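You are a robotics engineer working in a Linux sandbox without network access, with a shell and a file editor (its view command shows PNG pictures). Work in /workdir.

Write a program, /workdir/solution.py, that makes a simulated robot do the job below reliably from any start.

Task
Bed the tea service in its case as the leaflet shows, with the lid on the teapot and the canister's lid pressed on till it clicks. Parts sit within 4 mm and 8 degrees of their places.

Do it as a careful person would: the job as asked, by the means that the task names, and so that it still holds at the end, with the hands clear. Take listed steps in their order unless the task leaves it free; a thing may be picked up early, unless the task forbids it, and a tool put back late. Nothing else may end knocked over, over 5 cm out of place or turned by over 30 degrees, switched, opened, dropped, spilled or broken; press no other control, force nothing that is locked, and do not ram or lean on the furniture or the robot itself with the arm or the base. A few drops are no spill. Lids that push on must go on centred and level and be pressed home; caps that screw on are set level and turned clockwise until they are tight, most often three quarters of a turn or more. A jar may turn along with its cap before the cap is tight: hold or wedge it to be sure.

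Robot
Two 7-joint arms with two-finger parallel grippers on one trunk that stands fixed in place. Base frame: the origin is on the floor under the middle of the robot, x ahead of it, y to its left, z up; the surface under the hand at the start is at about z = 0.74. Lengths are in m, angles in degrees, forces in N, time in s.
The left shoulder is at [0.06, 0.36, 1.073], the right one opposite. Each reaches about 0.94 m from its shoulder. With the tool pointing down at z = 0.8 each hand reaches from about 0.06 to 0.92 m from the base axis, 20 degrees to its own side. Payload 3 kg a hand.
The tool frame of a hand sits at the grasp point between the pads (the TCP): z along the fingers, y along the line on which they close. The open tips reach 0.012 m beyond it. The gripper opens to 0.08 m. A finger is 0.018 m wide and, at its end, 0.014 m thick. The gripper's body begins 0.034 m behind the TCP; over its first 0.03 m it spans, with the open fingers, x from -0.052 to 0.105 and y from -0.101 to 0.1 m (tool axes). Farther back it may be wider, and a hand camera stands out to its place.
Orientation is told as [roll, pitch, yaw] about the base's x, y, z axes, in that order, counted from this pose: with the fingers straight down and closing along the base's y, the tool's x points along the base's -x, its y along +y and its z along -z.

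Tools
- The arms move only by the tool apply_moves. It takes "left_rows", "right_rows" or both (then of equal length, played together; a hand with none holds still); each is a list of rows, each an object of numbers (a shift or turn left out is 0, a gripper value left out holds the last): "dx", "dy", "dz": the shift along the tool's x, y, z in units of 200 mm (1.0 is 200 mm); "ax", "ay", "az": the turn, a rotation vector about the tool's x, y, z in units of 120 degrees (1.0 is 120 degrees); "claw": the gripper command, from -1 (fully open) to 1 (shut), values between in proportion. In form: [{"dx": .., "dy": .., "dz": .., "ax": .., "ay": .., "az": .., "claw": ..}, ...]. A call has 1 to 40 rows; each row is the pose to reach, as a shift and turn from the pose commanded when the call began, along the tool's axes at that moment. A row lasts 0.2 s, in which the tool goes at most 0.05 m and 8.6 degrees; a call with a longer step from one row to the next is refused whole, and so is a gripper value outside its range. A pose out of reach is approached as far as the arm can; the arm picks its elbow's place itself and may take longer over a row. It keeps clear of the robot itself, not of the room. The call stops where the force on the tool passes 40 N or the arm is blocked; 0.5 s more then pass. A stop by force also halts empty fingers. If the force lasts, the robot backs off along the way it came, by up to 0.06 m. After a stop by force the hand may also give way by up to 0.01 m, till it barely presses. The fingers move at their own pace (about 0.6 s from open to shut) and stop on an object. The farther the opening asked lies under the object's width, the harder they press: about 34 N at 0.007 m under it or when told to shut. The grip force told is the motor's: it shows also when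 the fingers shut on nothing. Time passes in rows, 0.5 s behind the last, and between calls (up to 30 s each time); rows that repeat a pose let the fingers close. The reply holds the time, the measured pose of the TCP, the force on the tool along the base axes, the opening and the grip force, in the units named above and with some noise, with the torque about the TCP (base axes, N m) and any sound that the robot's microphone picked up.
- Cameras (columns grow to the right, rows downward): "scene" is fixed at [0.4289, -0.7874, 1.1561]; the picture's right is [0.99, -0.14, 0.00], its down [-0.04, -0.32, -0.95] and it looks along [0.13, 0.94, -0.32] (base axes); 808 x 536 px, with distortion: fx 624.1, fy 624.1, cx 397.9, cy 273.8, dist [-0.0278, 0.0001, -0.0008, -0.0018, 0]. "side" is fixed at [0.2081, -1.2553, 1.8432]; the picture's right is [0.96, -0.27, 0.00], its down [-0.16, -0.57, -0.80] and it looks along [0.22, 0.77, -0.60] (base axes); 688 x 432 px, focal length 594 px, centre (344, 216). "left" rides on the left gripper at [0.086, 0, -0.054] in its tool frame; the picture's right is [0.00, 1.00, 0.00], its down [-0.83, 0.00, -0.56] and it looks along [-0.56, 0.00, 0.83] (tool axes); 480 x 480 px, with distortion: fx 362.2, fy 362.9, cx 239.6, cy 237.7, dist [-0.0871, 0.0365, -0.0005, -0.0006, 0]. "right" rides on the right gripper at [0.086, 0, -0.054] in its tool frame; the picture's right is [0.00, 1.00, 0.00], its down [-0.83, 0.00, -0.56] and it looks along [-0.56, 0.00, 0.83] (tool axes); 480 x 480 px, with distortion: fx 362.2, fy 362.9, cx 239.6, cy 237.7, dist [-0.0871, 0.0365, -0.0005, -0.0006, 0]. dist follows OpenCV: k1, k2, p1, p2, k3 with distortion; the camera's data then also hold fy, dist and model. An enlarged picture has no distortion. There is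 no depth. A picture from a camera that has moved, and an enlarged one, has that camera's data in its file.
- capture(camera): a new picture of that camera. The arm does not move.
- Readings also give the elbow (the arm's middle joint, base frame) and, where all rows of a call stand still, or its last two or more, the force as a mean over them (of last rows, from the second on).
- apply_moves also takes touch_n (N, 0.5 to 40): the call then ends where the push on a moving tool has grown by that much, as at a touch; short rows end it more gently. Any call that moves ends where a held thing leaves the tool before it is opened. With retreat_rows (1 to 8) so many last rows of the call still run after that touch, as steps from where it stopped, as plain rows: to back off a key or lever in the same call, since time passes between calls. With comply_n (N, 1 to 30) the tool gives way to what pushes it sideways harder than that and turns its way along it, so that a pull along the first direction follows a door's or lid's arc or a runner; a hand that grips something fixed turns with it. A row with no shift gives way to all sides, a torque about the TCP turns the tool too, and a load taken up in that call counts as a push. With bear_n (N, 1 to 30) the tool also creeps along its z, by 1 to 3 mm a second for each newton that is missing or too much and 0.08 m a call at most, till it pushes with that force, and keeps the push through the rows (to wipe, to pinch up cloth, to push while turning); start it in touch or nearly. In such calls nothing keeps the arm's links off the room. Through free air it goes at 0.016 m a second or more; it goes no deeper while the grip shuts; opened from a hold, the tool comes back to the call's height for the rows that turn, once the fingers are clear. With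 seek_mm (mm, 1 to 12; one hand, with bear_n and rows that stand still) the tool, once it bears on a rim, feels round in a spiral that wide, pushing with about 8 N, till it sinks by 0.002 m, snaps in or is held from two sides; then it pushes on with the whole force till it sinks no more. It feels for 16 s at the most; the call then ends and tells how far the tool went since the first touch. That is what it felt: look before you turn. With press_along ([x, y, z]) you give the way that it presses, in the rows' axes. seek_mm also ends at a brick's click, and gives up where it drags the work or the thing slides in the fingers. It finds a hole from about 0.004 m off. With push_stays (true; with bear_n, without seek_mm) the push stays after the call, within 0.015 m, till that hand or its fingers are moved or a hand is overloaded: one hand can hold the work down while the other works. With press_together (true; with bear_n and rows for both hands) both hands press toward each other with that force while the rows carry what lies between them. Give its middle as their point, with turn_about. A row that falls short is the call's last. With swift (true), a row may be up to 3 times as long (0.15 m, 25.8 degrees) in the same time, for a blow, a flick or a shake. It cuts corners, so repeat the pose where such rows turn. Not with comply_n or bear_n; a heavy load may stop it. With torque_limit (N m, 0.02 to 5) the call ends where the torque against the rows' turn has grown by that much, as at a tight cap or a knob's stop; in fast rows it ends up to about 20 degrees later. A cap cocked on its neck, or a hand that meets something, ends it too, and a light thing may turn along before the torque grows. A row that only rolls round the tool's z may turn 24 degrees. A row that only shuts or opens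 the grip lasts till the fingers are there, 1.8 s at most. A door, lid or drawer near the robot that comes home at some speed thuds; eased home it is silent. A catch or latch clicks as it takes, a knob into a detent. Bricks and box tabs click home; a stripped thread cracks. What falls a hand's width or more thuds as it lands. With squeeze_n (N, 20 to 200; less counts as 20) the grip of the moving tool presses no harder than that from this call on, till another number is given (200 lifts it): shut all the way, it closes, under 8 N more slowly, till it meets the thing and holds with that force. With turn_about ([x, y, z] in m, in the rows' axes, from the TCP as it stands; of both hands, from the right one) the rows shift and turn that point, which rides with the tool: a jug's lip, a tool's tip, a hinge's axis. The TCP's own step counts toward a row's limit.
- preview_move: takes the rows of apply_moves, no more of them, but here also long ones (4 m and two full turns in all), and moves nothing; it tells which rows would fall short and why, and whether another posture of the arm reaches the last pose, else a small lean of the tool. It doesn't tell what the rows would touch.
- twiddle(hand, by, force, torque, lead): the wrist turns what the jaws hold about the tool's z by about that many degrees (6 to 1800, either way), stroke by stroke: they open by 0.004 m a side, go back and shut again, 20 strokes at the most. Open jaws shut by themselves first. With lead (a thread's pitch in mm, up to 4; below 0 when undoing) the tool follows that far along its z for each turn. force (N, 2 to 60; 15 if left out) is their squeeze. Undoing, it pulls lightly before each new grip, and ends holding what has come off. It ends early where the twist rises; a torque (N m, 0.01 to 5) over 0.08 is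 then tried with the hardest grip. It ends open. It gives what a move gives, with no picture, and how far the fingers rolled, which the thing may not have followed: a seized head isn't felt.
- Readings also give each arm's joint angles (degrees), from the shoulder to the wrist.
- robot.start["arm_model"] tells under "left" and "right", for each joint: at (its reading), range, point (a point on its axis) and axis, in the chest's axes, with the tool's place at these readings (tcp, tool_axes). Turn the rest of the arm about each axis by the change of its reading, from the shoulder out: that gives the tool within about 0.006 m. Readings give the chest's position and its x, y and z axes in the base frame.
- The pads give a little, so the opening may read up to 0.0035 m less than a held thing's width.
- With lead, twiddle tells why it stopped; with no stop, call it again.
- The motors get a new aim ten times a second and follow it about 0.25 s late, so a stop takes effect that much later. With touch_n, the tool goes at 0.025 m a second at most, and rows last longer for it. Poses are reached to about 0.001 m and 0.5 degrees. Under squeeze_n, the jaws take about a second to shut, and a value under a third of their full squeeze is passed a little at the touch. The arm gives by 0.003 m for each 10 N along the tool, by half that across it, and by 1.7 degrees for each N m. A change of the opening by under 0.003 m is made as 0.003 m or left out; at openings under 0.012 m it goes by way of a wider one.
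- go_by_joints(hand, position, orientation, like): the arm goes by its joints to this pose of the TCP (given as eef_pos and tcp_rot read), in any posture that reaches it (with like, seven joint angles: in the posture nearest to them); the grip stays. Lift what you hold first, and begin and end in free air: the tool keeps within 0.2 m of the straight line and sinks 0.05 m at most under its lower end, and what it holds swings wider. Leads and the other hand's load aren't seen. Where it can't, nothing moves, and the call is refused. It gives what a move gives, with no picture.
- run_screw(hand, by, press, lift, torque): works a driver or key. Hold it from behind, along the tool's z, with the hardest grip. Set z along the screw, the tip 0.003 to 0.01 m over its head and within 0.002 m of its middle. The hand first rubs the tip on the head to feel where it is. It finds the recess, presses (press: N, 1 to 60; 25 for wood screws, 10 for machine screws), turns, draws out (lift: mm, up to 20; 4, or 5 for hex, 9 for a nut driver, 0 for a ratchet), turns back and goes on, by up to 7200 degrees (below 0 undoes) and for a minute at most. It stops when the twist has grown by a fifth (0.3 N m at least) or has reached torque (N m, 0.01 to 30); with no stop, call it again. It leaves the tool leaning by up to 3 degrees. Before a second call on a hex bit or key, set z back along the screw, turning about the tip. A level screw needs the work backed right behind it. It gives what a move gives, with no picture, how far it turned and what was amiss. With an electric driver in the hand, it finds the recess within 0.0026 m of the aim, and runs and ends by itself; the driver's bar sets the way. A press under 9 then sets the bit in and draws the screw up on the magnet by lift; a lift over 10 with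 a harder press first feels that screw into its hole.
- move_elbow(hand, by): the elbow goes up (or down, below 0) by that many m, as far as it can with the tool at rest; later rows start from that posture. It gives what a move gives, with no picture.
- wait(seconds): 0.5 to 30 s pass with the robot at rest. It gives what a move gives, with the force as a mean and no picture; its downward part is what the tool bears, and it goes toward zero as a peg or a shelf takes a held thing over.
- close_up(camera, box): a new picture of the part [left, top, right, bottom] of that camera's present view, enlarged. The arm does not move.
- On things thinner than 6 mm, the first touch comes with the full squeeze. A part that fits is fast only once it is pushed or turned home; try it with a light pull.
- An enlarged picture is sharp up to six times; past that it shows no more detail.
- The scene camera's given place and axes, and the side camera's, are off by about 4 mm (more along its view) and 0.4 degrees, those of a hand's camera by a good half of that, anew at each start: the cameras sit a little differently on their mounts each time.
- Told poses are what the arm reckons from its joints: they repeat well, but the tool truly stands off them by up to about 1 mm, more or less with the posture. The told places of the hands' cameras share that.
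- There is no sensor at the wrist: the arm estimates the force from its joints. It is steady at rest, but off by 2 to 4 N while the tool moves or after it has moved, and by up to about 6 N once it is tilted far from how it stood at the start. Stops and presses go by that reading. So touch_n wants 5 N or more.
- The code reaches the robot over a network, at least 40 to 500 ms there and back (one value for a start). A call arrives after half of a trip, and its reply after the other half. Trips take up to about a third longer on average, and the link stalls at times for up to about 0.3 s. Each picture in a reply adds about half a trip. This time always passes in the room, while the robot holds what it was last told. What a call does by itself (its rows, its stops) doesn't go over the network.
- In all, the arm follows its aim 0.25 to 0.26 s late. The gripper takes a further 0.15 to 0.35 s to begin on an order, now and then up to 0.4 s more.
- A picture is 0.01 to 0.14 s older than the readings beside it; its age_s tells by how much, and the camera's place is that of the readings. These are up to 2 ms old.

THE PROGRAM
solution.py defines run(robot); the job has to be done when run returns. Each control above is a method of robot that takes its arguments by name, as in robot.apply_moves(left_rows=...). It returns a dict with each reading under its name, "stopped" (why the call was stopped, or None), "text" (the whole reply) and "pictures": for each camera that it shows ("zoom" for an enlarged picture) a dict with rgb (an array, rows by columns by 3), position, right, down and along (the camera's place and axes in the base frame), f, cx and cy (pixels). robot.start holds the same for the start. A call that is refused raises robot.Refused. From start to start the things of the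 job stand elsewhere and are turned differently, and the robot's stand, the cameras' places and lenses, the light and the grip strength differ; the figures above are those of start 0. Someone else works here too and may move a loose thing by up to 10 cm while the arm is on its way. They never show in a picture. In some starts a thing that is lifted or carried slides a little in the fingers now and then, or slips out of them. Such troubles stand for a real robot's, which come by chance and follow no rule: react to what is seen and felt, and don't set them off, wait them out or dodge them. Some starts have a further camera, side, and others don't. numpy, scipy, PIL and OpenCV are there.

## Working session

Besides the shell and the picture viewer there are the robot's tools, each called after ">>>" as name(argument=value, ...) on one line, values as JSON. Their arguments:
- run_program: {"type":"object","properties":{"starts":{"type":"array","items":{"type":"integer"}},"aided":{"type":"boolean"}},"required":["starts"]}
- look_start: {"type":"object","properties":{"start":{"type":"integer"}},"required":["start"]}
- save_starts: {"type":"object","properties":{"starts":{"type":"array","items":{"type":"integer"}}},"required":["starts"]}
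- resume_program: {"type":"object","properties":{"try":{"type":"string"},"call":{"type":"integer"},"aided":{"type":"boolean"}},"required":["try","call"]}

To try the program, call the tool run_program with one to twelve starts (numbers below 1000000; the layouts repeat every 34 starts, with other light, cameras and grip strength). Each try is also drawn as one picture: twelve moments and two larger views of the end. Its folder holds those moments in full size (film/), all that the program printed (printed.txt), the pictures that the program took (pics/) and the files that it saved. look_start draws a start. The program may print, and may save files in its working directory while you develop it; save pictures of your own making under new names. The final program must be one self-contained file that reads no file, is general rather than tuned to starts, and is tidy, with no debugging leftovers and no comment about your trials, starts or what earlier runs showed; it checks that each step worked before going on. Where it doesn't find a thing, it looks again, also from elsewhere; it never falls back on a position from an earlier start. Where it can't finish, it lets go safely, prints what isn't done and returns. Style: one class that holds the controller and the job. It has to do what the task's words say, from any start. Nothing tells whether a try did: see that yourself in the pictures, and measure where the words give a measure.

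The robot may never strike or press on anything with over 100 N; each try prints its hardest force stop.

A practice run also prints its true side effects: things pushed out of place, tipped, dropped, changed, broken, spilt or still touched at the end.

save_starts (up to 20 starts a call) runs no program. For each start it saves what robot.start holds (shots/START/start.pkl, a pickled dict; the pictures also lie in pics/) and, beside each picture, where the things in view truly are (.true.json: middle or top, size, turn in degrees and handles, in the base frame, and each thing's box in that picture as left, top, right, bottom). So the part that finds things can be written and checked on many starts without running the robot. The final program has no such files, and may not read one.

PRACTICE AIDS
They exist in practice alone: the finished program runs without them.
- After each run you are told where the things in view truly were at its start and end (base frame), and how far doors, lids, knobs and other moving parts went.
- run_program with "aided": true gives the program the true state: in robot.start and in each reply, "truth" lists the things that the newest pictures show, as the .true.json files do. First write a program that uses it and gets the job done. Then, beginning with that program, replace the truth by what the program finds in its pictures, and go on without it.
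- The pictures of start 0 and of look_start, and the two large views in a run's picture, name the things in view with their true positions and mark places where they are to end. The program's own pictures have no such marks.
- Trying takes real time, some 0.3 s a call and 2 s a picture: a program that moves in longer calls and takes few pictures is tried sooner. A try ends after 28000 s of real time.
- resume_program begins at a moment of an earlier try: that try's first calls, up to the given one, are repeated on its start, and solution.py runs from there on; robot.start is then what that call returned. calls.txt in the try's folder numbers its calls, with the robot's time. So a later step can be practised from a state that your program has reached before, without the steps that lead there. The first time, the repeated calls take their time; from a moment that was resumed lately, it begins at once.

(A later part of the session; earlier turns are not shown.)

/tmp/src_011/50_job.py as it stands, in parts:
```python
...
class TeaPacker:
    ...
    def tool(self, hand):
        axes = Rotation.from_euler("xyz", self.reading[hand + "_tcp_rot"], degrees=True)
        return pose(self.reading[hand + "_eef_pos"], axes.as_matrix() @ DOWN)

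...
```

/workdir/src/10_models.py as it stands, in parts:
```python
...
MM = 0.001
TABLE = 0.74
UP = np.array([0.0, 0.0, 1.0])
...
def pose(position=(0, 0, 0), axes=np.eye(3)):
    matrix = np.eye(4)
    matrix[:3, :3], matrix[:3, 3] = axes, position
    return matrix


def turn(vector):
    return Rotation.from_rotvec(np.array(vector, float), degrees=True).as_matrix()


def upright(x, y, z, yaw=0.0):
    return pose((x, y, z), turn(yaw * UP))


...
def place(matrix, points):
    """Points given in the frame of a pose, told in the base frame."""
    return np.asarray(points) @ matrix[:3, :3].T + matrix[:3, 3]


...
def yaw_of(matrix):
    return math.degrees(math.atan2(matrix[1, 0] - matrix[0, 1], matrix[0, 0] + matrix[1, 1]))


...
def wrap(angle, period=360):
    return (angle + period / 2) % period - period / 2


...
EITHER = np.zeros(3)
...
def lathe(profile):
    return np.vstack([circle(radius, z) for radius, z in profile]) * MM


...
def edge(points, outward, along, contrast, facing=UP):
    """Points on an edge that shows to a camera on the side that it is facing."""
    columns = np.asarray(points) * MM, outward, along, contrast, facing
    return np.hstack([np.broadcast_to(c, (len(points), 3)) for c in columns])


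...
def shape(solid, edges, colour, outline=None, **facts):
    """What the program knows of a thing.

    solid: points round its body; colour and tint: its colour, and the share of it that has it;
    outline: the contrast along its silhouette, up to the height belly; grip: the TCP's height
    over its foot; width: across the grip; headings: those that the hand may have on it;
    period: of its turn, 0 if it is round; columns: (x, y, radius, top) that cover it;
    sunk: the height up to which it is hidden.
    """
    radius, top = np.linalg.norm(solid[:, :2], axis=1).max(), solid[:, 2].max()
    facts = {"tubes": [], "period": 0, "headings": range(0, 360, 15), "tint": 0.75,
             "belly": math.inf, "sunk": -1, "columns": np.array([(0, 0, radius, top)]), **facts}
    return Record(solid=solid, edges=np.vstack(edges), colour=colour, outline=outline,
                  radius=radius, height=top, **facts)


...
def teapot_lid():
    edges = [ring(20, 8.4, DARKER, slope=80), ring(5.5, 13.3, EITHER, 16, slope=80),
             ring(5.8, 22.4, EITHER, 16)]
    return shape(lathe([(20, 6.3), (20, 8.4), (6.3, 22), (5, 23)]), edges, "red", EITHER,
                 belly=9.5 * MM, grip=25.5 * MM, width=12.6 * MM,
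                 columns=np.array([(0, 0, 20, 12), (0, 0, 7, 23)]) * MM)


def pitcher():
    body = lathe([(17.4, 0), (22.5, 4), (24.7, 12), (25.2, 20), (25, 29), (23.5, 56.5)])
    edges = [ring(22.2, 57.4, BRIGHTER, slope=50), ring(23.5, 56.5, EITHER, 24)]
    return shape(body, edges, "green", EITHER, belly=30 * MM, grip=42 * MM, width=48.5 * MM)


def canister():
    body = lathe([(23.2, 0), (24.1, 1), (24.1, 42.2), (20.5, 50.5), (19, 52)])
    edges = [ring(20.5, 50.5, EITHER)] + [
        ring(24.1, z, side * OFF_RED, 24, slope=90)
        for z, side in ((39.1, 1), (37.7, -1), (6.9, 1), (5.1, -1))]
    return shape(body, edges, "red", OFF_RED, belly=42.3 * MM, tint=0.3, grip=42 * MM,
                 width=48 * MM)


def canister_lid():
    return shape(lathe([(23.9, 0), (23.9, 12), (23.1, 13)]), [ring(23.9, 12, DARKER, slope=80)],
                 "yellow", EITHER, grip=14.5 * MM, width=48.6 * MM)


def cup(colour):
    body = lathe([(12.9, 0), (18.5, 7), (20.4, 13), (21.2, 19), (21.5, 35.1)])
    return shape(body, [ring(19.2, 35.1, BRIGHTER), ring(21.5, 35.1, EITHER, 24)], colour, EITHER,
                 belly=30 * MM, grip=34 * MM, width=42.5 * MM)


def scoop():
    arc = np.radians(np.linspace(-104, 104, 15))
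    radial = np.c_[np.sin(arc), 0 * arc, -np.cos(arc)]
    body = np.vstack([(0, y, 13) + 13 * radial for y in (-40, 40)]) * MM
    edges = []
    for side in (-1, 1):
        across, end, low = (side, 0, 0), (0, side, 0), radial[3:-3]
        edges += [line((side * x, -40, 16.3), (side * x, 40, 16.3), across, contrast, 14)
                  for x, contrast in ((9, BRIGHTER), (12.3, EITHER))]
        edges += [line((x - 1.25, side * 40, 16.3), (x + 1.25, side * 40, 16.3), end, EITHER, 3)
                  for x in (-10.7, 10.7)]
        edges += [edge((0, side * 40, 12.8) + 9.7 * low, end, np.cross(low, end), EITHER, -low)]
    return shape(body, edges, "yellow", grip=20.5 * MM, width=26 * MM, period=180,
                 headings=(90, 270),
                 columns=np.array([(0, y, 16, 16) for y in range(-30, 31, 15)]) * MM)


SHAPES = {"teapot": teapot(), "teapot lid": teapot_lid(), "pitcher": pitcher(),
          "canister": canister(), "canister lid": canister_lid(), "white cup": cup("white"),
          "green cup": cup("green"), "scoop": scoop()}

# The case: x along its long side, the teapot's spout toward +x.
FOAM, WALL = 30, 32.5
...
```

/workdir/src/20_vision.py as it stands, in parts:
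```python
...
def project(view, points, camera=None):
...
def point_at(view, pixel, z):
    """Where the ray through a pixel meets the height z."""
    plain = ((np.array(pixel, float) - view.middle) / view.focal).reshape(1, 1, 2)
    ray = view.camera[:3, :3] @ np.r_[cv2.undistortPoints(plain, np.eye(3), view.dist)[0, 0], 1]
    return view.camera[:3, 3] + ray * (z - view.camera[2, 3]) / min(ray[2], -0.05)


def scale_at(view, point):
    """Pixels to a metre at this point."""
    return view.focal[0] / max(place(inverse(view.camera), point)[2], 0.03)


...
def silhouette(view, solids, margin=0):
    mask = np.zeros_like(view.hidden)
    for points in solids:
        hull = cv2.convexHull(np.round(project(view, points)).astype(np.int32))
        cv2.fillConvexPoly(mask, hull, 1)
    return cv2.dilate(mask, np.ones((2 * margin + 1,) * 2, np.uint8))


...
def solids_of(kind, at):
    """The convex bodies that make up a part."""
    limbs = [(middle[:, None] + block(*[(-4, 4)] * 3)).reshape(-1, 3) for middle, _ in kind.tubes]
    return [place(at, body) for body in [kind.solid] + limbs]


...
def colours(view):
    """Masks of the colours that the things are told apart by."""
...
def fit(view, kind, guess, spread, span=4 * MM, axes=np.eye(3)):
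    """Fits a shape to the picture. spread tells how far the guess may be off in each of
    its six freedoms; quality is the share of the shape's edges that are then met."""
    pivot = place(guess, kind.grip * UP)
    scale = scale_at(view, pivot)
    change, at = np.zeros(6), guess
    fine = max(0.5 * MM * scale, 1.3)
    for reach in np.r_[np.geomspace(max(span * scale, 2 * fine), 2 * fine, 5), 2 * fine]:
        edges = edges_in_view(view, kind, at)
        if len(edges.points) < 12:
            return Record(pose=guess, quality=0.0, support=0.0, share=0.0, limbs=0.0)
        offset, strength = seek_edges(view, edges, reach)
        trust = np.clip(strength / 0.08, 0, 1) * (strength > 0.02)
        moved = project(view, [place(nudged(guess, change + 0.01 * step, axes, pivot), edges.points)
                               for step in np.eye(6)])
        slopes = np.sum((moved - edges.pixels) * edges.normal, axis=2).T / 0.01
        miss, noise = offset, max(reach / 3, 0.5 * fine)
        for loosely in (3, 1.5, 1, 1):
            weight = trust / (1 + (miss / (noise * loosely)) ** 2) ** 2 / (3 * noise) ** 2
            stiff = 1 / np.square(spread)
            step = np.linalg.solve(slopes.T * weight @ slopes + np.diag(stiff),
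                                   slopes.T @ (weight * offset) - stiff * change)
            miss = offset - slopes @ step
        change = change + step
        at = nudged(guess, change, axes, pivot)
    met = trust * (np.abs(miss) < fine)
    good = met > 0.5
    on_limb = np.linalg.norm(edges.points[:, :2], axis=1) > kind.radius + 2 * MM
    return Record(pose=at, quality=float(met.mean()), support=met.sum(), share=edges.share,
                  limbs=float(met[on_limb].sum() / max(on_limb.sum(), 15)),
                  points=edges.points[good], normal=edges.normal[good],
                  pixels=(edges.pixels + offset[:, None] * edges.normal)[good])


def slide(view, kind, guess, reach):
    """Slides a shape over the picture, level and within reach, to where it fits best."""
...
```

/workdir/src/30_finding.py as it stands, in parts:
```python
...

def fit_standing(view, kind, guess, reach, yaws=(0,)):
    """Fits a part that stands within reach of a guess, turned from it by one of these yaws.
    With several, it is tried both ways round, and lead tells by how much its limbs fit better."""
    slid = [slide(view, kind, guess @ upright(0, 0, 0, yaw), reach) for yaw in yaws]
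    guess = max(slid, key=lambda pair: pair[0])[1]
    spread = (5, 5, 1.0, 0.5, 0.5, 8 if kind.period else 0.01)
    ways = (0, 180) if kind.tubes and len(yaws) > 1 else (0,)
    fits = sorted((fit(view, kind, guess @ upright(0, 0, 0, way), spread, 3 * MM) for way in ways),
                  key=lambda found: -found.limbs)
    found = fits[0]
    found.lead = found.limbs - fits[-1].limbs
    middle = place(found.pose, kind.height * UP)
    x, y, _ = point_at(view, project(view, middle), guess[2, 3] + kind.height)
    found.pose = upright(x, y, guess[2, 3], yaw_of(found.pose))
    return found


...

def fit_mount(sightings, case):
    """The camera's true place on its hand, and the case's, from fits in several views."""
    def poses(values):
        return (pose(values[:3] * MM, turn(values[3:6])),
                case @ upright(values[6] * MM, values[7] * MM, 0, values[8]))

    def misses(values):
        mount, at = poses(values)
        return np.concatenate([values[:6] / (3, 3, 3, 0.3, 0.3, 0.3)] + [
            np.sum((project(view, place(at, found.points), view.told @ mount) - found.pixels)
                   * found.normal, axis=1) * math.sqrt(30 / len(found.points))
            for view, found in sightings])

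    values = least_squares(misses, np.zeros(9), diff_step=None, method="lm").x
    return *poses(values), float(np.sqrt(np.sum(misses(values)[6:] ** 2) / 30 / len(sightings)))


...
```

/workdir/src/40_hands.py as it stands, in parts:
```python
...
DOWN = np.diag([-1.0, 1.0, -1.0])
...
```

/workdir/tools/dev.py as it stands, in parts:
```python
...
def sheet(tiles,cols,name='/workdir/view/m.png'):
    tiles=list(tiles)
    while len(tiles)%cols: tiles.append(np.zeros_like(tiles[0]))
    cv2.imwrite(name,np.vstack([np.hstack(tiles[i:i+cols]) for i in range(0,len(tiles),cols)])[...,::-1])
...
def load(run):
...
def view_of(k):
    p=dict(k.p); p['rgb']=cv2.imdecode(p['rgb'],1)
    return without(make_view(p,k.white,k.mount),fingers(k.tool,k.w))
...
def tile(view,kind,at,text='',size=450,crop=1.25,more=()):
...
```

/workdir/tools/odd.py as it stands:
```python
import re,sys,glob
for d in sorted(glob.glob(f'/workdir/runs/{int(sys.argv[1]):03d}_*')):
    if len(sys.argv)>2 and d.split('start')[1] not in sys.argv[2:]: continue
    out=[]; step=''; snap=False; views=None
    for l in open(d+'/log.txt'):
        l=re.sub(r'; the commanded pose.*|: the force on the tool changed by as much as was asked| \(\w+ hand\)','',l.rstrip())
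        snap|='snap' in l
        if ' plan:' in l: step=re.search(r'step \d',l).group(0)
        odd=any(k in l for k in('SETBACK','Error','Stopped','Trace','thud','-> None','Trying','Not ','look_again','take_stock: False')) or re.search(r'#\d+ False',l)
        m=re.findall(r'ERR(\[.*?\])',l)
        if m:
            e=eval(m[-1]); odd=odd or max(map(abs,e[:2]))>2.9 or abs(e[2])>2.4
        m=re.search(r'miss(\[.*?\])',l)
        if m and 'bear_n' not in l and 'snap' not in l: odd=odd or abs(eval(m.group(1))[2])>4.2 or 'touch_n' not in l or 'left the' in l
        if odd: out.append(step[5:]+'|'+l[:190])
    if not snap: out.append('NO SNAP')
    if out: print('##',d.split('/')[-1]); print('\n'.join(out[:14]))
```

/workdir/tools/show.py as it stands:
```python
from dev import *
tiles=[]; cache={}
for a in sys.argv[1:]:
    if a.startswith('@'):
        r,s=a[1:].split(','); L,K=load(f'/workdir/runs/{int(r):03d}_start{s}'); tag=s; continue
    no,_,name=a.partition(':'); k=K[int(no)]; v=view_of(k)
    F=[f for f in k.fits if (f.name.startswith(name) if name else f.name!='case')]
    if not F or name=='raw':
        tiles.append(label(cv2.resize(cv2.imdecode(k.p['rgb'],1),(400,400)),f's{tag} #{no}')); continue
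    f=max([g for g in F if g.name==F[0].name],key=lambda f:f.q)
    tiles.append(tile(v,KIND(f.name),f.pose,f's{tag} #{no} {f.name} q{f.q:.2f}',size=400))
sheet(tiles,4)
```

```bash
cd /workdir && python tools/odd.py 13 25 30 47 | cut -c1-220; echo; sed -n 1,30p runs/013_start48/log.txt | cut -c1-230
```

```text
## 013_start25
0|81 follow_part: #12 True teapot q0.73 sh0.73 d[-0.1, -0.5, 0.0] t0.0 ERR[3.3, -1.5, -0.5] tt0 dy-1
0|82 follow_part: #13 True teapot q0.72 sh0.75 d[0.7, -0.5, 0.0] t0.0 ERR[3.1, -1.5, -0.5] tt0 dy-1
## 013_start30
1|108 play: right ok=False miss[0.1, -0.4, 0.1] F[0.9, 0.5, -1.2] w0.0121 {} stops so far: 1, the hardest at 40 N stopped in row 1: the force on the tool passed its limit at 40 N (the readings
1|109 #18 SETBACK teapot lid q0.66 sh0.82 d[-0.4, -0.0, 0.0] t0.0 ERR[-1.2, 0.3, 0.5] tt0 | None
1|Trying again: the teapot lid is not between the fingers
1|112 look_again: #19 missing [] last ('teapot lid', np.float64(0.87), '[435.8, -163.5, 740.0] y-0.0 t0.0', ' ERR[-1.2, -0.5, 0.5] tt0')
## 013_start47
2|112 #24 SETBACK pitcher q0.08 sh1.00 d[-0.7, 1.1, 0.0] t0.0 ERR[-37.7, 22.3, 0.0] tt0 | None
2|Trying again: the pitcher is not where it was
2|115 look_again: #25 missing [] last ('pitcher', np.float64(0.74), '[541.9, -218.4, 740.0] y0.0 t0.0', ' ERR[0.9, 0.6, 0.0] tt0')

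19 take_stock: True views4 case [570.0, 146.0, 740.0] y72.0 t0.0 leaflet [918.0, 170.0, 740.0] y-93.0 t0.0 canister lid:0.96 teapot:0.94 scoop:0.89 white cup:0.88 white cup:0.82 pitcher:0.67 green cup:0.66 teapot lid:0.66 canister
36 calibrate: right [0.6, 0.1, -5.0] [0.03, -0.1, 0.11] case [571.6, 145.7, 740.0] y70.9 t0.0 q[1.0, 1.0, 1.0]
56 calibrate: left [-1.1, 1.5, 2.1] [-0.05, -0.15, 0.02] case [571.3, 145.6, 740.0] y70.8 t0.0 q[1.0, 1.0, 1.0]
64 read_heading: #11 limbs [0.31, 0.04] ERR[1.8, 0.5, -0.5] tt0 dy-172
64 plan: == step 0 teapot at [620.8, 429.5, 740.0] y-128.2 t0.0 -> left cost 0.6 polar [0.57, 7.07, 0.77, 69.73, 0.0, 0.0] spot False
68 follow_part: #12 True teapot q0.78 sh1.00 d[0.7, -1.2, 0.0] t0.0 ERR[1.9, 0.4, -0.5] tt0 dy-180
73 follow_part: #13 True teapot q0.63 sh0.99 d[0.9, 0.3, 0.0] t0.0 ERR[2.6, 1.3, -0.5] tt0 dy180
76 follow_held: #14 True teapot q0.57 t0.4 chg[0.4, -0.7, -0.7] ERR[2.1, 1.0, -0.4] tt0 dy180 TRUEIN[2.0, -1.0, 8.0] w0.0569
82 follow_held: #15 True teapot q0.63 t0.5 chg[1.2, 1.8, -0.0] ERR[0.6, -1.7, 0.2] tt0 dy180 TRUEIN[2.0, -0.0, 8.0] w0.0569
82 follow_case: #15 True case q0.98 sh0.29 d[0.2, -0.1, 0.1] t0.0 ERR[0.6, -0.5, 0.6] tt0 dy-0
85 follow_held: #16 True teapot q0.63 t0.1 chg[-0.1, -0.0, 0.2] ERR[-0.1, -1.7, 0.7] tt0 dy-180 TRUEIN[2.0, 0.0, 9.0] w0.0569
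85 follow_case: #16 True case q1.00 sh0.15 d[-0.0, -0.1, 0.0] t0.0 ERR[0.5, -0.6, 0.5] tt0 dy-0
92 follow_case: #17 True case q1.00 sh0.25 d[0.1, 0.5, 0.0] t0.0 ERR[0.6, -0.1, 0.5] tt0 dy-0
92 follow_bedded: #17 True teapot q0.54 sh1.00 d[-0.4, -2.1, 1.7] t0.4 ERR[-0.1, -2.0, -0.8] tt6 dy179
92 plan: == step 1 teapot lid at [735.7, -264.3, 740.0] y0.0 t0.0 -> right cost 0.6 polar [0.68, 8.06, 0.77, 21.94, 0.0, 0.0] spot False
102 follow_part: #18 True teapot lid q0.71 sh1.00 d[-0.3, -0.3, 0.0] t0.0 ERR[0.6, -0.9, 0.5] tt0
107 follow_part: #19 True teapot lid q0.74 sh0.83 d[-0.4, 0.3, 0.0] t0.0 ERR[0.2, -0.6, 0.5] tt0
110 follow_held: #20 True teapot lid q0.60 t0.1 chg[-0.2, -0.6, -0.2] ERR[0.3, -0.1, 0.2] tt0 TRUEIN[-1.0, -0.0, 14.0] w0.0118
113 follow_held: #21 True teapot lid q0.60 t0.4 chg[0.2, -0.1, 0.0] ERR[0.0, -0.8, -0.3] tt0 TRUEIN[-1.0, -0.0, 13.0] w0.0118
113 follow_case: #21 True case q1.00 sh0.51 d[-0.3, -0.0, 0.2] t0.0 ERR[0.4, -0.1, 0.7] tt0 dy-0
113 follow_bedded: #21 True teapot q0.59 sh0.68 d[0.6, -0.1, 0.1] t0.1 ERR[0.5, -0.0, -2.4] tt6 dy180
116 follow_held: #22 True teapot lid q0.62 t0.1 chg[0.2, 0.3, -0.0] ERR[-0.1, -1.1, -0.1] tt0 TRUEIN[-1.0, -0.0, 13.0] w0.0118
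116 follow_case: #22 True case q0.99 sh0.50 d[-0.2, -0.1, 0.4] t0.0 ERR[0.1, -0.2, 0.9] tt0 dy-0
116 follow_bedded: #22 True teapot q0.51 sh0.56 d[-0.2, -1.0, -0.9] t1.3 ERR[-0.5, -1.6, -3.4] tt6 dy-180
118 play: right ok=False miss[0.2, 0.2, 7.9] F[-2.2, 1.4, -0.4] w0.0118 {'touch_n': 7.0} stopped in row 5 (right hand): the force on the tool changed by as much as was asked; the commanded pose now lies on the row's line, as far a
119 follow_held: #23 True teapot lid q0.63 t0.5 chg[-4.5, 0.5, 5.3] ERR[1.0, 4.2, -5.5] tt1 TRUEIN[-1.0, -0.0, 13.0] w0.0118
119 follow_case: #23 True case q0.99 sh0.49 d[0.1, 0.8, 0.5] t0.0 ERR[0.2, -0.4, 1.0] tt0 dy-0
119 follow_bedded: #23 True teapot q0.52 sh0.55 d[-0.1, -0.9, -0.9] t0.9 ERR[-0.4, -1.5, -3.4] tt7 dy-179
121 follow_held: #24 True teapot lid q0.57 t0.1 chg[-0.1, -0.5, -0.2] ERR[1.1, 3.8, -5.2] tt1 TRUEIN[-1.0, -1.0, 13.0] w0.0118
121 follow_case: #24 True case q1.00 sh0.51 d[0.4, -0.2, 0.5] t0.0 ERR[0.6, -0.6, 1.0] tt0 dy-0
```

```bash
cd /workdir && grep -n -B6 -A12 "slipped" runs/013_start51/log.txt | cut -c1-230 | head -60
```

```text
90-297 follow_case: #60 True case q1.00 sh0.12 d[-0.1, 0.1, 0.5] t0.0 ERR[0.1, 0.4, 1.0] tt0 dy0
91-297 follow_bedded: #60 True green cup q0.99 sh1.00 d[0.5, 0.2, -0.0] t0.2 ERR[0.5, 0.6, -0.5] tt0
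92-297 plan: == step 7 green cup at [790.7, -121.2, 740.0] y-0.0 t0.0 -> right cost 0.9 polar [0.77, 18.1, 0.77, -3.1, 0.0, 0.0] spot False
93-300 follow_part: #61 True green cup q0.94 sh1.00 d[0.3, -0.1, 0.0] t0.0 ERR[0.4, 0.0, -0.5] tt0
94-305 follow_part: #62 True green cup q0.83 sh1.00 d[0.2, 0.1, 0.0] t0.0 ERR[0.6, 0.1, -0.5] tt0
95-308 #62 SETBACK green cup q0.83 sh1.00 d[0.2, 0.1, 0.0] t0.0 ERR[0.6, 0.1, -0.5] tt0 | stopped in row 4 (right hand): the held thing left the tool; the commanded pose is now the measured one
96:Trying again: the green cup slipped out of the fingers
97-310 look_again: #63 missing [] last ('green cup', np.float64(0.46), '[810.9, -129.7, 740.0] y-0.0 t0.0', ' ERR[-6.1, -1.7, -2.5] tt63')
98-310 plan: == step 7 green cup at [810.9, -129.7, 740.0] y-0.0 t0.0 -> right cost 1.4 polar [0.79, 17.05, 0.77, -2.05, 0.0, 0.0] spot False
99-312 #64 SETBACK green cup q0.33 sh1.00 d[-0.4, -0.2, 0.0] t0.0 ERR[-2.7, -7.2, -2.5] tt63 | None
100-Trying again: the green cup is not where it was
101-323 look_again: #67 missing ['green cup'] last ('scoop', np.float64(0.79), '[851.5, 223.3, 740.0] y130.3 t0.0', ' ERR[-0.5, 1.3, 0.0] tt0 dy-180')
102-344 take_stock: True views4 case [644.1, 87.4, 740.0] y-101.8 t0.0 leaflet [966.0, 26.0, 740.0] y-84.0 t0.0 white cup:0.82 scoop:0.81 green cup:0.49 missing []
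103-344 plan: == step 7 green cup at [812.7, -128.9, 740.0] y-0.0 t0.0 -> right cost 1.5 polar [0.79, 17.06, 0.77, -2.06, 0.0, 0.0] spot False
104-349 #72 SETBACK green cup q0.31 sh1.00 d[-0.3, -0.1, 0.0] t0.0 ERR[-2.4, -6.8, -2.5] tt63 | None
105-Trying again: the green cup is not where it was
106-360 look_again: #75 missing ['green cup'] last ('scoop', np.float64(0.81), '[852.6, 221.2, 740.0] y130.2 t0.0', ' ERR[0.6, -0.8, 0.0] tt0 dy-180')
107-381 take_stock: True views4 case [644.1, 87.4, 740.0] y-101.8 t0.0 leaflet [966.0, 26.0, 740.0] y-84.0 t0.0 white cup:0.81 scoop:0.77 green cup:0.49 missing []
108-381 plan: == step 7 green cup at [812.2, -128.8, 740.0] y0.0 t0.0 -> right cost 1.5 polar [0.79, 17.09, 0.77, -2.09, 0.0, 0.0] spot False
--
127-484 follow_case: #101 True case q1.00 sh0.28 d[0.3, 0.2, 0.4] t0.0 ERR[1.0, 0.3, 0.9] tt0 dy0
128-484 follow_bedded: #101 True white cup q1.00 sh1.00 d[-0.2, -0.7, -0.0] t0.2 ERR[0.9, 0.2, -0.5] tt0
129-484 plan: == step 9 scoop at [852.6, 220.9, 740.0] y130.1 t0.0 -> left cost 12.0 polar [0.8, -9.96, 0.76, -84.96, 6.0, 10.0] spot [750.0, 330.0, 740.0] y180.0 t0.0
130-488 follow_part: #102 True scoop q0.97 sh1.00 d[-0.1, -0.8, 0.0] t0.0 ERR[0.8, -0.2, 0.0] tt0 dy-180
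131-493 follow_part: #103 True scoop q0.95 sh1.00 d[-0.8, -0.0, 0.0] t0.0 ERR[1.0, -0.2, 0.0] tt0 dy-180
132-496 #103 SETBACK scoop q0.95 sh1.00 d[-0.8, -0.0, 0.0] t0.0 ERR[1.0, -0.2, 0.0] tt0 dy-180 | stopped in row 4 (left hand): the held thing left the tool; the commanded pose is now the measured one
133:Trying again: the scoop slipped out of the fingers
134-500 look_again: #104 missing [] last ('scoop', np.float64(0.89), '[850.2, 219.0, 740.0] y134.4 t0.0', ' ERR[0.2, -0.0, 0.0] tt0 dy-180')
135-500 plan: == step 9 scoop at [850.2, 219.0, 740.0] y134.4 t0.0 -> left cost 11.9 polar [0.8, -10.12, 0.76, -80.49, 6.0, -0.0] spot [750.0, 330.0, 740.0] y180.0 t0.0
136-505 follow_part: #105 True scoop q0.99 sh1.00 d[-0.5, -0.9, 0.0] t0.0 ERR[0.6, -0.1, 0.0] tt0 dy-180
137-510 follow_part: #106 True scoop q0.95 sh1.00 d[-0.2, -0.2, 0.0] t0.0 ERR[0.5, -0.2, 0.0] tt0 dy-180
138-513 follow_held: #107 True scoop q0.88 t0.1 chg[0.1, 0.5, 0.1] ERR[0.2, -0.2, -0.5] tt0 dy179 TRUEIN[-0.0, -0.0, 12.0] w0.0258
139-515 follow_held: #108 True scoop q0.90 t0.1 chg[-0.1, 0.5, 0.0] ERR[1.2, 0.1, 0.3] tt0 dy180 TRUEIN[-0.0, -1.0, 13.0] w0.0258
140-523 plan: == step 9 scoop at [750.0, 330.0, 740.0] y180.0 t0.0 -> left cost 3.7 polar [0.69, -2.49, 0.76, -42.51, 0.0, 0.0] spot False
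141-524 follow_part: #109 True scoop q1.00 sh1.00 d[0.1, -0.1, 0.0] t0.0 ERR[1.1, 0.9, 0.0] tt0 dy-180
142-529 follow_part: #110 True scoop q0.95 sh1.00 d[0.1, -0.2, 0.0] t0.0 ERR[1.2, 0.7, 0.0] tt0 dy180
143-532 follow_held: #111 True scoop q0.86 t0.0 chg[-0.1, 0.9, 0.2] ERR[1.2, -0.1, -0.6] tt0 dy180 TRUEIN[-0.0, -0.0, 12.0] w0.0253
144-536 follow_held: #112 True scoop q0.89 t0.1 chg[-0.7, 0.3, 0.1] ERR[1.0, 0.9, -0.2] tt0 dy180 TRUEIN[-0.0, 0.0, 13.0] w0.0253
145-536 follow_case: #112 True case q1.00 sh0.14 d[-0.2, 0.2, -0.0] t0.0 ERR[0.8, 0.5, 0.5] tt0 dy0
```

```bash
cd /workdir/tools && python show.py @13,48 11 12 13 17 @13,51 63 64 65:raw 66:raw
```

```text
(no output)
```

View /workdir/view/m.png

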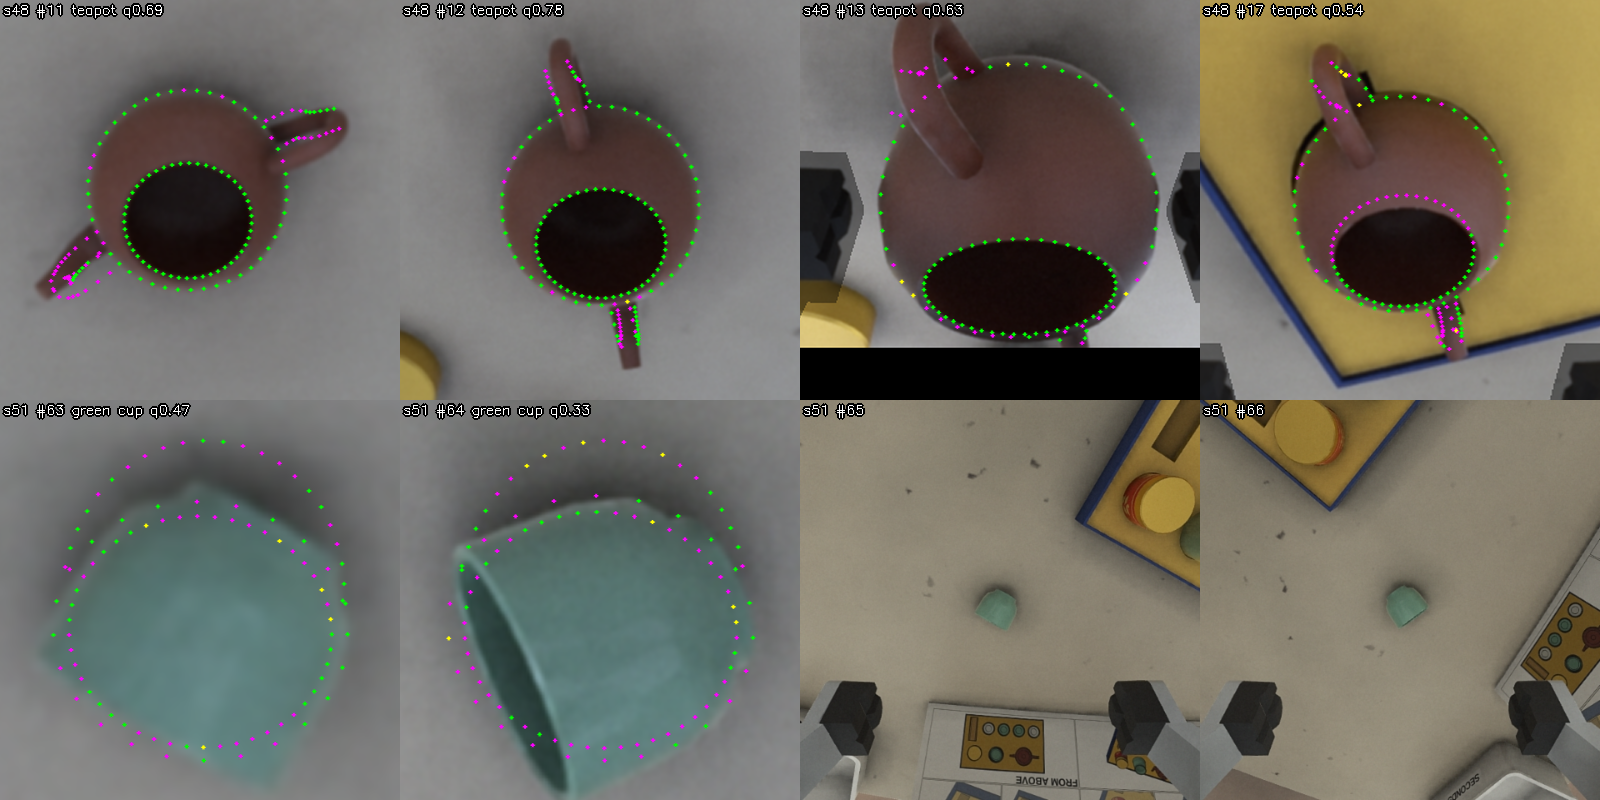

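```bash
cd /workdir/tools && cat > t_head.py <<'E'
from t_held import *
def heading_fits(view, kind, at):
    """For each yaw of a part, how well its limbs cover the colour that shows beside its body."""
    beside = (silhouette(view, [place(at, kind.solid)], 2) | view.hidden) == 0
    beside &= silhouette(view, [place(at, lathe([(56, 8), (56, 44)]))]) > 0
    seen = colours(view)[kind.colour] & beside
    scale = scale_at(view, place(at, kind.grip * UP))
    scores = {}
    for yaw in range(0, 360, 3):
        drawn = np.zeros_like(view.hidden)
        for middle, radius in kind.tubes:
            pixels = project(view, place(at @ upright(0, 0, 0, yaw), middle))
            cv2.polylines(drawn, [np.int32(np.round(pixels))], False, 1, max(round(2 * radius.mean() * scale),1))
        drawn = (drawn > 0) & beside
        scores[yaw] = (drawn & seen).sum() / max((drawn | seen).sum(), 1)
    return scores
kind=SHAPES['teapot']; out=[]
for d in sorted(sum((glob.glob(f'/workdir/runs/{p}_*') for p in sys.argv[1:]),[])):
    L,K=load(d); last=None; ctx=None; n=0
    for e in L:
        if e[0]=='enter' and e[1] in('read_heading','follow_part','follow_held','plan'): ctx=e[1]
        if e[0]=='look' and ctx in('read_heading','follow_part'):
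            k=K[e[1]]; F=[f for f in k.fits if f.name=='teapot']
            T=[t for t in k.truth if t['name']=='clay teapot']
            if not F or not T: continue
            v=view_of(k); at=F[0].pose; t0=time.time()
            S=heading_fits(v,kind,at); b=max(S,key=S.get); o=max(s for y,s in S.items() if abs(wrap(y-b))>90)
            err=wrap(yaw_of(at)+b-T[0]['yaw']); rel=wrap(T[0]['yaw']-yaw_of(k.tool[:3,:3]@DOWN))
            out.append((d.split('/')[-1],k.no,ctx,round(err),round(rel),round(S[b],2),round(S[b]-o,2),round(time.time()-t0,2)))
for c in('read_heading','follow_part'):
    X=[o for o in out if o[2]==c]; print(c,len(X),'best',np.percentile([o[5] for o in X],[0,10,50]),'lead',np.percentile([o[6] for o in X],[0,10,50]),'t',np.mean([o[7] for o in X]))
    for o in X:
        if abs(o[3])>5 or o[6]<(.2 if c=='read_heading' else .08): print('  ',o)
E
python t_head.py 011 012 013
```

```text
read_heading 28 best [0.63 0.66 0.69] lead [0.17 0.19 0.22] t 0.05142857142857144
   ('012_start10', 10, 'read_heading', 0, -85, np.float64(0.66), np.float64(0.19), 0.05)
   ('012_start19', 10, 'read_heading', 0, -95, np.float64(0.63), np.float64(0.17), 0.05)
   ('013_start23', 10, 'read_heading', 0, 83, np.float64(0.67), np.float64(0.19), 0.05)
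   ('013_start44', 10, 'read_heading', 0, -85, np.float64(0.66), np.float64(0.19), 0.05)
   ('013_start48', 11, 'read_heading', -1, -61, np.float64(0.72), np.float64(0.17), 0.05)
follow_part 104 best [0.   0.72 0.79] lead [0.    0.139 0.375] t 0.05442307692307694
   ('011_start28', 10, 'follow_part', 180, 20, np.float64(0.74), np.float64(0.01), 0.05)
   ('011_start28', 14, 'follow_part', 0, 3, np.float64(0.74), np.float64(0.02), 0.05)
   ('012_start12', 11, 'follow_part', 2, 38, np.float64(0.0), np.float64(0.0), 0.05)
   ('012_start18', 12, 'follow_part', 170, -140, np.float64(0.11), np.float64(0.07), 0.05)
   ('012_start28', 11, 'follow_part', 0, 21, np.float64(0.73), np.float64(0.01), 0.05)
   ('012_start9', 11, 'follow_part', 0, 0, np.float64(0.74), np.float64(0.01), 0.05)
   ('013_start23', 11, 'follow_part', 0, 0, np.float64(0.74), np.float64(0.03), 0.05)
```

```bash
cd /workdir && cp -r src /tmp/src_013 && python - <<'E'
def sub(p,a,b,n=1):
    s=open(p).read(); assert s.count(a)>=1,(p,a); open(p,'w').write(s.replace(a,b) if n==0 else s.replace(a,b,n))
V='src/20_vision.py'; F='src/30_finding.py'; M='src/10_models.py'; H='src/40_hands.py'; J='src/50_job.py'
sub(V,"quality=0.0, support=0.0, share=0.0, limbs=0.0)","quality=0.0, support=0.0, share=0.0)")
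sub(V,"""    on_limb = np.linalg.norm(edges.points[:, :2], axis=1) > kind.radius + 2 * MM
""","")
sub(V,"""                  limbs=float(met[on_limb].sum() / max(on_limb.sum(), 15)),
""","")
s=open(F).read()
a=s.index('def fit_standing('); b=s.index('def fit_mount(')
s=s[:a]+'''def fit_limbs(view, kind, at):
    """Turns a part till its limbs cover the colour that shows beside its body.
    Also gives by how much this fits better than the other way round."""
    beside = (silhouette(view, [place(at, kind.solid)], 2) | view.hidden) == 0
    beside &= silhouette(view, [place(at, lathe([(56, 8), (56, 44)]))]) > 0
    seen, scale = colours(view)[kind.colour] & beside, scale_at(view, place(at, kind.grip * UP))
    yaws, scores = np.arange(-180, 180, 3), []
    for yaw in yaws:
        drawn = np.zeros_like(view.hidden)
        for middle, radius in kind.tubes:
            pixels = np.int32(np.round(project(view, place(at @ upright(0, 0, 0, yaw), middle))))
            cv2.polylines(drawn, [pixels], False, 1, math.ceil(2 * radius.mean() * scale))
        drawn = (drawn > 0) & beside
        scores.append((drawn & seen).sum() / max((drawn | seen).sum(), 1))
    best = np.argmax(scores + 0.08 * (np.abs(yaws) < 20))
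    lead = scores[best] - np.max(np.array(scores)[np.abs(wrap(yaws - yaws[best])) > 90])
    return at @ upright(0, 0, 0, yaws[best]), lead


def fit_standing(view, kind, guess, reach, yaws=(0,)):
    """Fits a part that stands within reach of a guess, turned from it by one of these yaws."""
    slid = [slide(view, kind, guess @ upright(0, 0, 0, yaw), reach) for yaw in yaws]
    guess, lead = max(slid, key=lambda pair: pair[0])[1], 0
    if kind.tubes:
        guess, lead = fit_limbs(view, kind, guess)
    lean = 4 if kind.tilt % 180 else 0.5
    found = fit(view, kind, guess, (5, 5, 1, lean, lean, 8 if kind.period else 0.01), 3 * MM)
    top = kind.grip if kind.tilt else kind.height
    x, y, _ = point_at(view, project(view, place(found.pose, top * UP)), guess[2, 3] + top)
    found.pose, found.lead = upright(x, y, guess[2, 3], yaw_of(found.pose)), lead
    return found


def likeness(view, kind, found):
    """How well a fitted part shows, by its edges and by its colour (to 1)."""
    inside = (silhouette(view, [place(found.pose, kind.solid)]) > 0) & (view.hidden == 0)
    coloured = (colours(view)[kind.colour] & inside).sum() / max(inside.sum(), 1)
    return found.quality * min(1, coloured / kind.tint) ** 2 * min(1, found.share / 0.8) ** 2


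def spot_parts(view, name, kinds):
    """Where a part with one of these shapes may stand in this view, and how well it fits there."""
    mask = np.uint8(colours(view)[kinds[0].colour] & (view.hidden == 0))
    mask = cv2.morphologyEx(mask, cv2.MORPH_CLOSE, np.ones((5, 5), np.uint8))
    count, blobs, stats, middles = cv2.connectedComponentsWithStats(mask)
    for blob, kind in itertools.product(range(1, count), kinds):
        x, y, z = point_at(view, middles[blob], TABLE + 0.6 * kind.height)
        size = math.sqrt(stats[blob, cv2.CC_STAT_AREA]) / scale_at(view, (x, y, z))
        if 12 * MM < size < 80 * MM and 0.15 < x < 1.05:
            yaws = range(0, kind.period or 1, 12)
            found = fit_standing(view, kind, upright(x, y, TABLE), 22 * MM, yaws)
            explained = silhouette(view, solids_of(kind, found.pose), 2)[blobs == blob].mean()
            yield Record(name=name, kind=kind, pose=found.pose,
                         score=likeness(view, kind, found) * explained)


'''+s[b:]
open(F,'w').write(s)

sub(M,'''    sunk: the height up to which it is hidden.
''','''    sunk: the height up to which it is hidden; rests: the tilts at which it may lie after a fall.
''')
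sub(M,'''"belly": math.inf, "sunk": -1, "columns": np.array([(0, 0, radius, top)]), **facts}''',
 '''"belly": math.inf, "sunk": -1, "rests": (), "tilt": 0,
             "columns": np.array([(0, 0, radius, top)]), **facts}''')
sub(M,'''belly=9.5 * MM, grip=25.5 * MM, width=12.6 * MM,''','''belly=9.5 * MM, grip=25.5 * MM, width=12.6 * MM, rests=(134,),''')
sub(M,'''    return shape(body, edges, "green", EITHER, belly=30 * MM, grip=42 * MM, width=48.5 * MM)''',
'''    return shape(body, edges, "green", EITHER, belly=30 * MM, grip=42 * MM, width=48.5 * MM,
                 rests=(92, 180))''')
sub(M,'''                 width=48 * MM)''','''                 width=48 * MM, rests=(90, 180))''')
sub(M,'''grip=14.5 * MM, width=48.6 * MM)''','''grip=14.5 * MM, width=48.6 * MM, rests=(90, 180))''')
sub(M,'''belly=30 * MM, grip=34 * MM, width=42.5 * MM)''','''belly=30 * MM, grip=34 * MM, width=42.5 * MM, rests=(86, 180))''')
sub(M,'''                 headings=(90, 270),
''','''                 headings=(90, 270), rests=(180,),
''')
sub(M,'''SHAPES = {"teapot"''','''def tipped(kind, tilt):
    """The shape of a part that has fallen over by this angle, with its top toward -x."""
    axes = turn((0, -tilt, 0)) @ turn(-kind.headings[0] * UP)
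    solid = kind.solid @ axes.T
    x, y, z = solid.T
    middle = solid[np.abs(y) > y.max() - 0.6 * MM].mean(axis=0)
    rest = pose((-middle[0], 0, -z.min()), axes)
    points, outward, along, contrast, facing = np.split(kind.edges, 5, axis=1)
    edges = edge(place(rest, points) / MM, outward @ axes.T, along @ axes.T, contrast,
                 facing @ axes.T)
    period = kind.period if tilt == 180 else 360
    return shape(place(rest, kind.solid), [edges], kind.colour, EITHER, tint=kind.tint, tilt=tilt,
                 grip=max(middle[2] - z.min() + 5 * MM, np.ptp(z) - 20 * MM, 14.5 * MM),
                 width=2 * y.max(), period=period, headings=range(0, 360, 180 if period else 15))


SHAPES = {"teapot"''')
sub(M,'''"green cup": cup("green"), "scoop": scoop()}
''','''"green cup": cup("green"), "scoop": scoop()}
FALLEN = {name: [tipped(kind, tilt) for tilt in kind.rests] for name, kind in SHAPES.items()}
''')
E
cd tools; python - <<'E'
from dev import *
for n,ks in FALLEN.items():
    for k in ks: print(n,k.tilt,'grip',round(k.grip*1000,1),'w',round(k.width*1000,1),'h',round(k.height*1000,1),'x',np.round([k.solid[:,0].min()*1000,k.solid[:,0].max()*1000]),k.period)
import json
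for r,s,nos in((13,51,range(63,68)),(12,10,range(58,61))):
    L,K=load(f'/workdir/runs/{r:03d}_start{s}'); tiles=[]
    for no in nos:
        k=K[no]; v=view_of(k); T=[t for t in k.truth if t['name']=='tasting cup' and t['tilt']>20]
        import time; t0=time.time()
        P=[p for p in spot_parts(v,'green cup',[SHAPES['green cup']]+FALLEN['green cup']) if T and np.linalg.norm(p.pose[:2,3]-T[0]['centre'][:2])<.04]
        print(s,no,T and (T[0]['centre'],T[0]['tilt'],T[0]['yaw']),round(time.time()-t0,2),[(p.kind.tilt,round(p.score,2),np.round(p.pose[:2,3]*1000).tolist(),round(yaw_of(p.pose))) for p in P])
E
```

```text
teapot lid 134 grip 20.1 w 40.0 h 30.2 x [-15.  15.] 360
pitcher 92 grip 30.5 w 50.4 h 50.5 x [-35.  23.] 360
pitcher 180 grip 38.8 w 50.4 h 56.5 x [-25.  25.] 0
canister 90 grip 29.1 w 48.2 h 48.2 x [-30.  22.] 360
canister 180 grip 35.4 w 48.2 h 52.0 x [-24.  24.] 0
canister lid 90 grip 28.9 w 47.8 h 47.8 x [-7.  6.] 360
canister lid 180 grip 14.5 w 47.8 h 13.0 x [-24.  24.] 0
white cup 86 grip 26.7 w 43.0 h 43.7 x [-10.  28.] 360
white cup 180 grip 15.1 w 43.0 h 35.1 x [-22.  22.] 0
green cup 86 grip 26.7 w 43.0 h 43.7 x [-10.  28.] 360
green cup 180 grip 15.1 w 43.0 h 35.1 x [-22.  22.] 0
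scoop 180 grip 14.5 w 26.0 h 16.1 x [-40.  40.] 180
51 63 ([0.817, -0.128, 0.76], 63, -16.0) 2.88 [(0, np.float64(0.46), [811.0, -130.0], 0), (86, np.float64(0.65), [820.0, -129.0], 167), (180, np.float64(0.52), [821.0, -128.0], 0)]
51 64 ([0.817, -0.128, 0.76], 63, -16.0) 0.46 [(0, np.float64(0.32), [814.0, -135.0], 0), (86, np.float64(0.64), [824.0, -129.0], 174), (180, np.float64(0.38), [819.0, -127.0], 0)]
51 65 ([0.817, -0.128, 0.76], 63, -16.0) 2.5 [(0, np.float64(0.13), [801.0, -129.0], 0), (86, np.float64(0.74), [821.0, -128.0], 167), (180, np.float64(0.52), [820.0, -127.0], 0)]
51 66 ([0.817, -0.128, 0.76], 63, -16.0) 1.89 [(0, np.float64(0.23), [811.0, -114.0], 0), (86, np.float64(0.68), [821.0, -127.0], 154), (180, np.float64(0.58), [816.0, -127.0], 0)]
51 67 ([0.817, -0.128, 0.76], 63, -16.0) 2.17 [(0, np.float64(0.38), [819.0, -135.0], 0), (86, np.float64(0.69), [820.0, -124.0], -86), (180, np.float64(0.54), [822.0, -123.0], 0)]
10 58 [] 1.66 []
10 59 [] 1.96 []
10 60 [] 1.77 []
```

```bash
cd /workdir/tools; cat > t_fall.py <<'E'
from dev import *
tiles=[]
L,K=load('/workdir/runs/013_start51')
for no in (63,64,65,66,67,72):
    k=K[no]; v=view_of(k)
    kind=tipped(SHAPES['green cup'],int(sys.argv[1]))
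    f=fit_standing(v,kind,upright(.82,-.128,TABLE),.012,range(0,360,12))
    print(no,round(f.quality,2),np.round(f.pose[:2,3]*1000),round(yaw_of(f.pose)))
    tiles.append(tile(v,kind,f.pose,f'{no} q{f.quality:.2f}',size=400,crop=1.4))
L,K=load('/workdir/runs/012_start10')
for no in (58,59,60):
    k=K[no]; v=view_of(k); P=sorted(spot_parts(v,'green cup',[SHAPES['green cup'],kind,FALLEN['green cup'][1]]),key=lambda p:-p.score)
    print(no,[(p.kind.tilt,round(p.score,2),np.round(p.pose[:2,3]*1000).tolist()) for p in P[:5]],[(t['centre'],t['tilt']) for t in k.truth if 'cup' in t['name']])
    P=[p for p in P if p.pose[1,3]<-.05]
    if P and no>58: tiles.append(tile(v,P[0].kind,P[0].pose,f'{no} {P[0].kind.tilt} q{P[0].score:.2f}',size=400,crop=1.6))
sheet(tiles,4)
E
python t_fall.py 63
```

```text
63 0.91 [ 824. -131.] 159
64 0.48 [ 825. -130.] 179
65 0.91 [ 825. -130.] 159
66 0.72 [ 825. -129.] 160
67 0.86 [ 826. -131.] 164
72 0.8 [ 825. -131.] 162
58 [(180, np.float64(0.84), [791.0, -112.0]), (63, np.float64(0.5), [780.0, -115.0]), (63, np.float64(0.44), [675.0, 94.0]), (0, np.float64(0.39), [666.0, 76.0]), (180, np.float64(0.37), [677.0, 100.0])] []
59 [(180, np.float64(0.74), [792.0, -113.0]), (180, np.float64(0.53), [667.0, 68.0]), (63, np.float64(0.48), [664.0, 62.0]), (63, np.float64(0.47), [784.0, -117.0]), (0, np.float64(0.39), [660.0, 58.0])] []
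60 [(180, np.float64(0.76), [557.0, 166.0]), (63, np.float64(0.72), [559.0, 160.0]), (180, np.float64(0.7), [791.0, -113.0]), (0, np.float64(0.61), [563.0, 146.0]), (63, np.float64(0.46), [783.0, -112.0])] []
```

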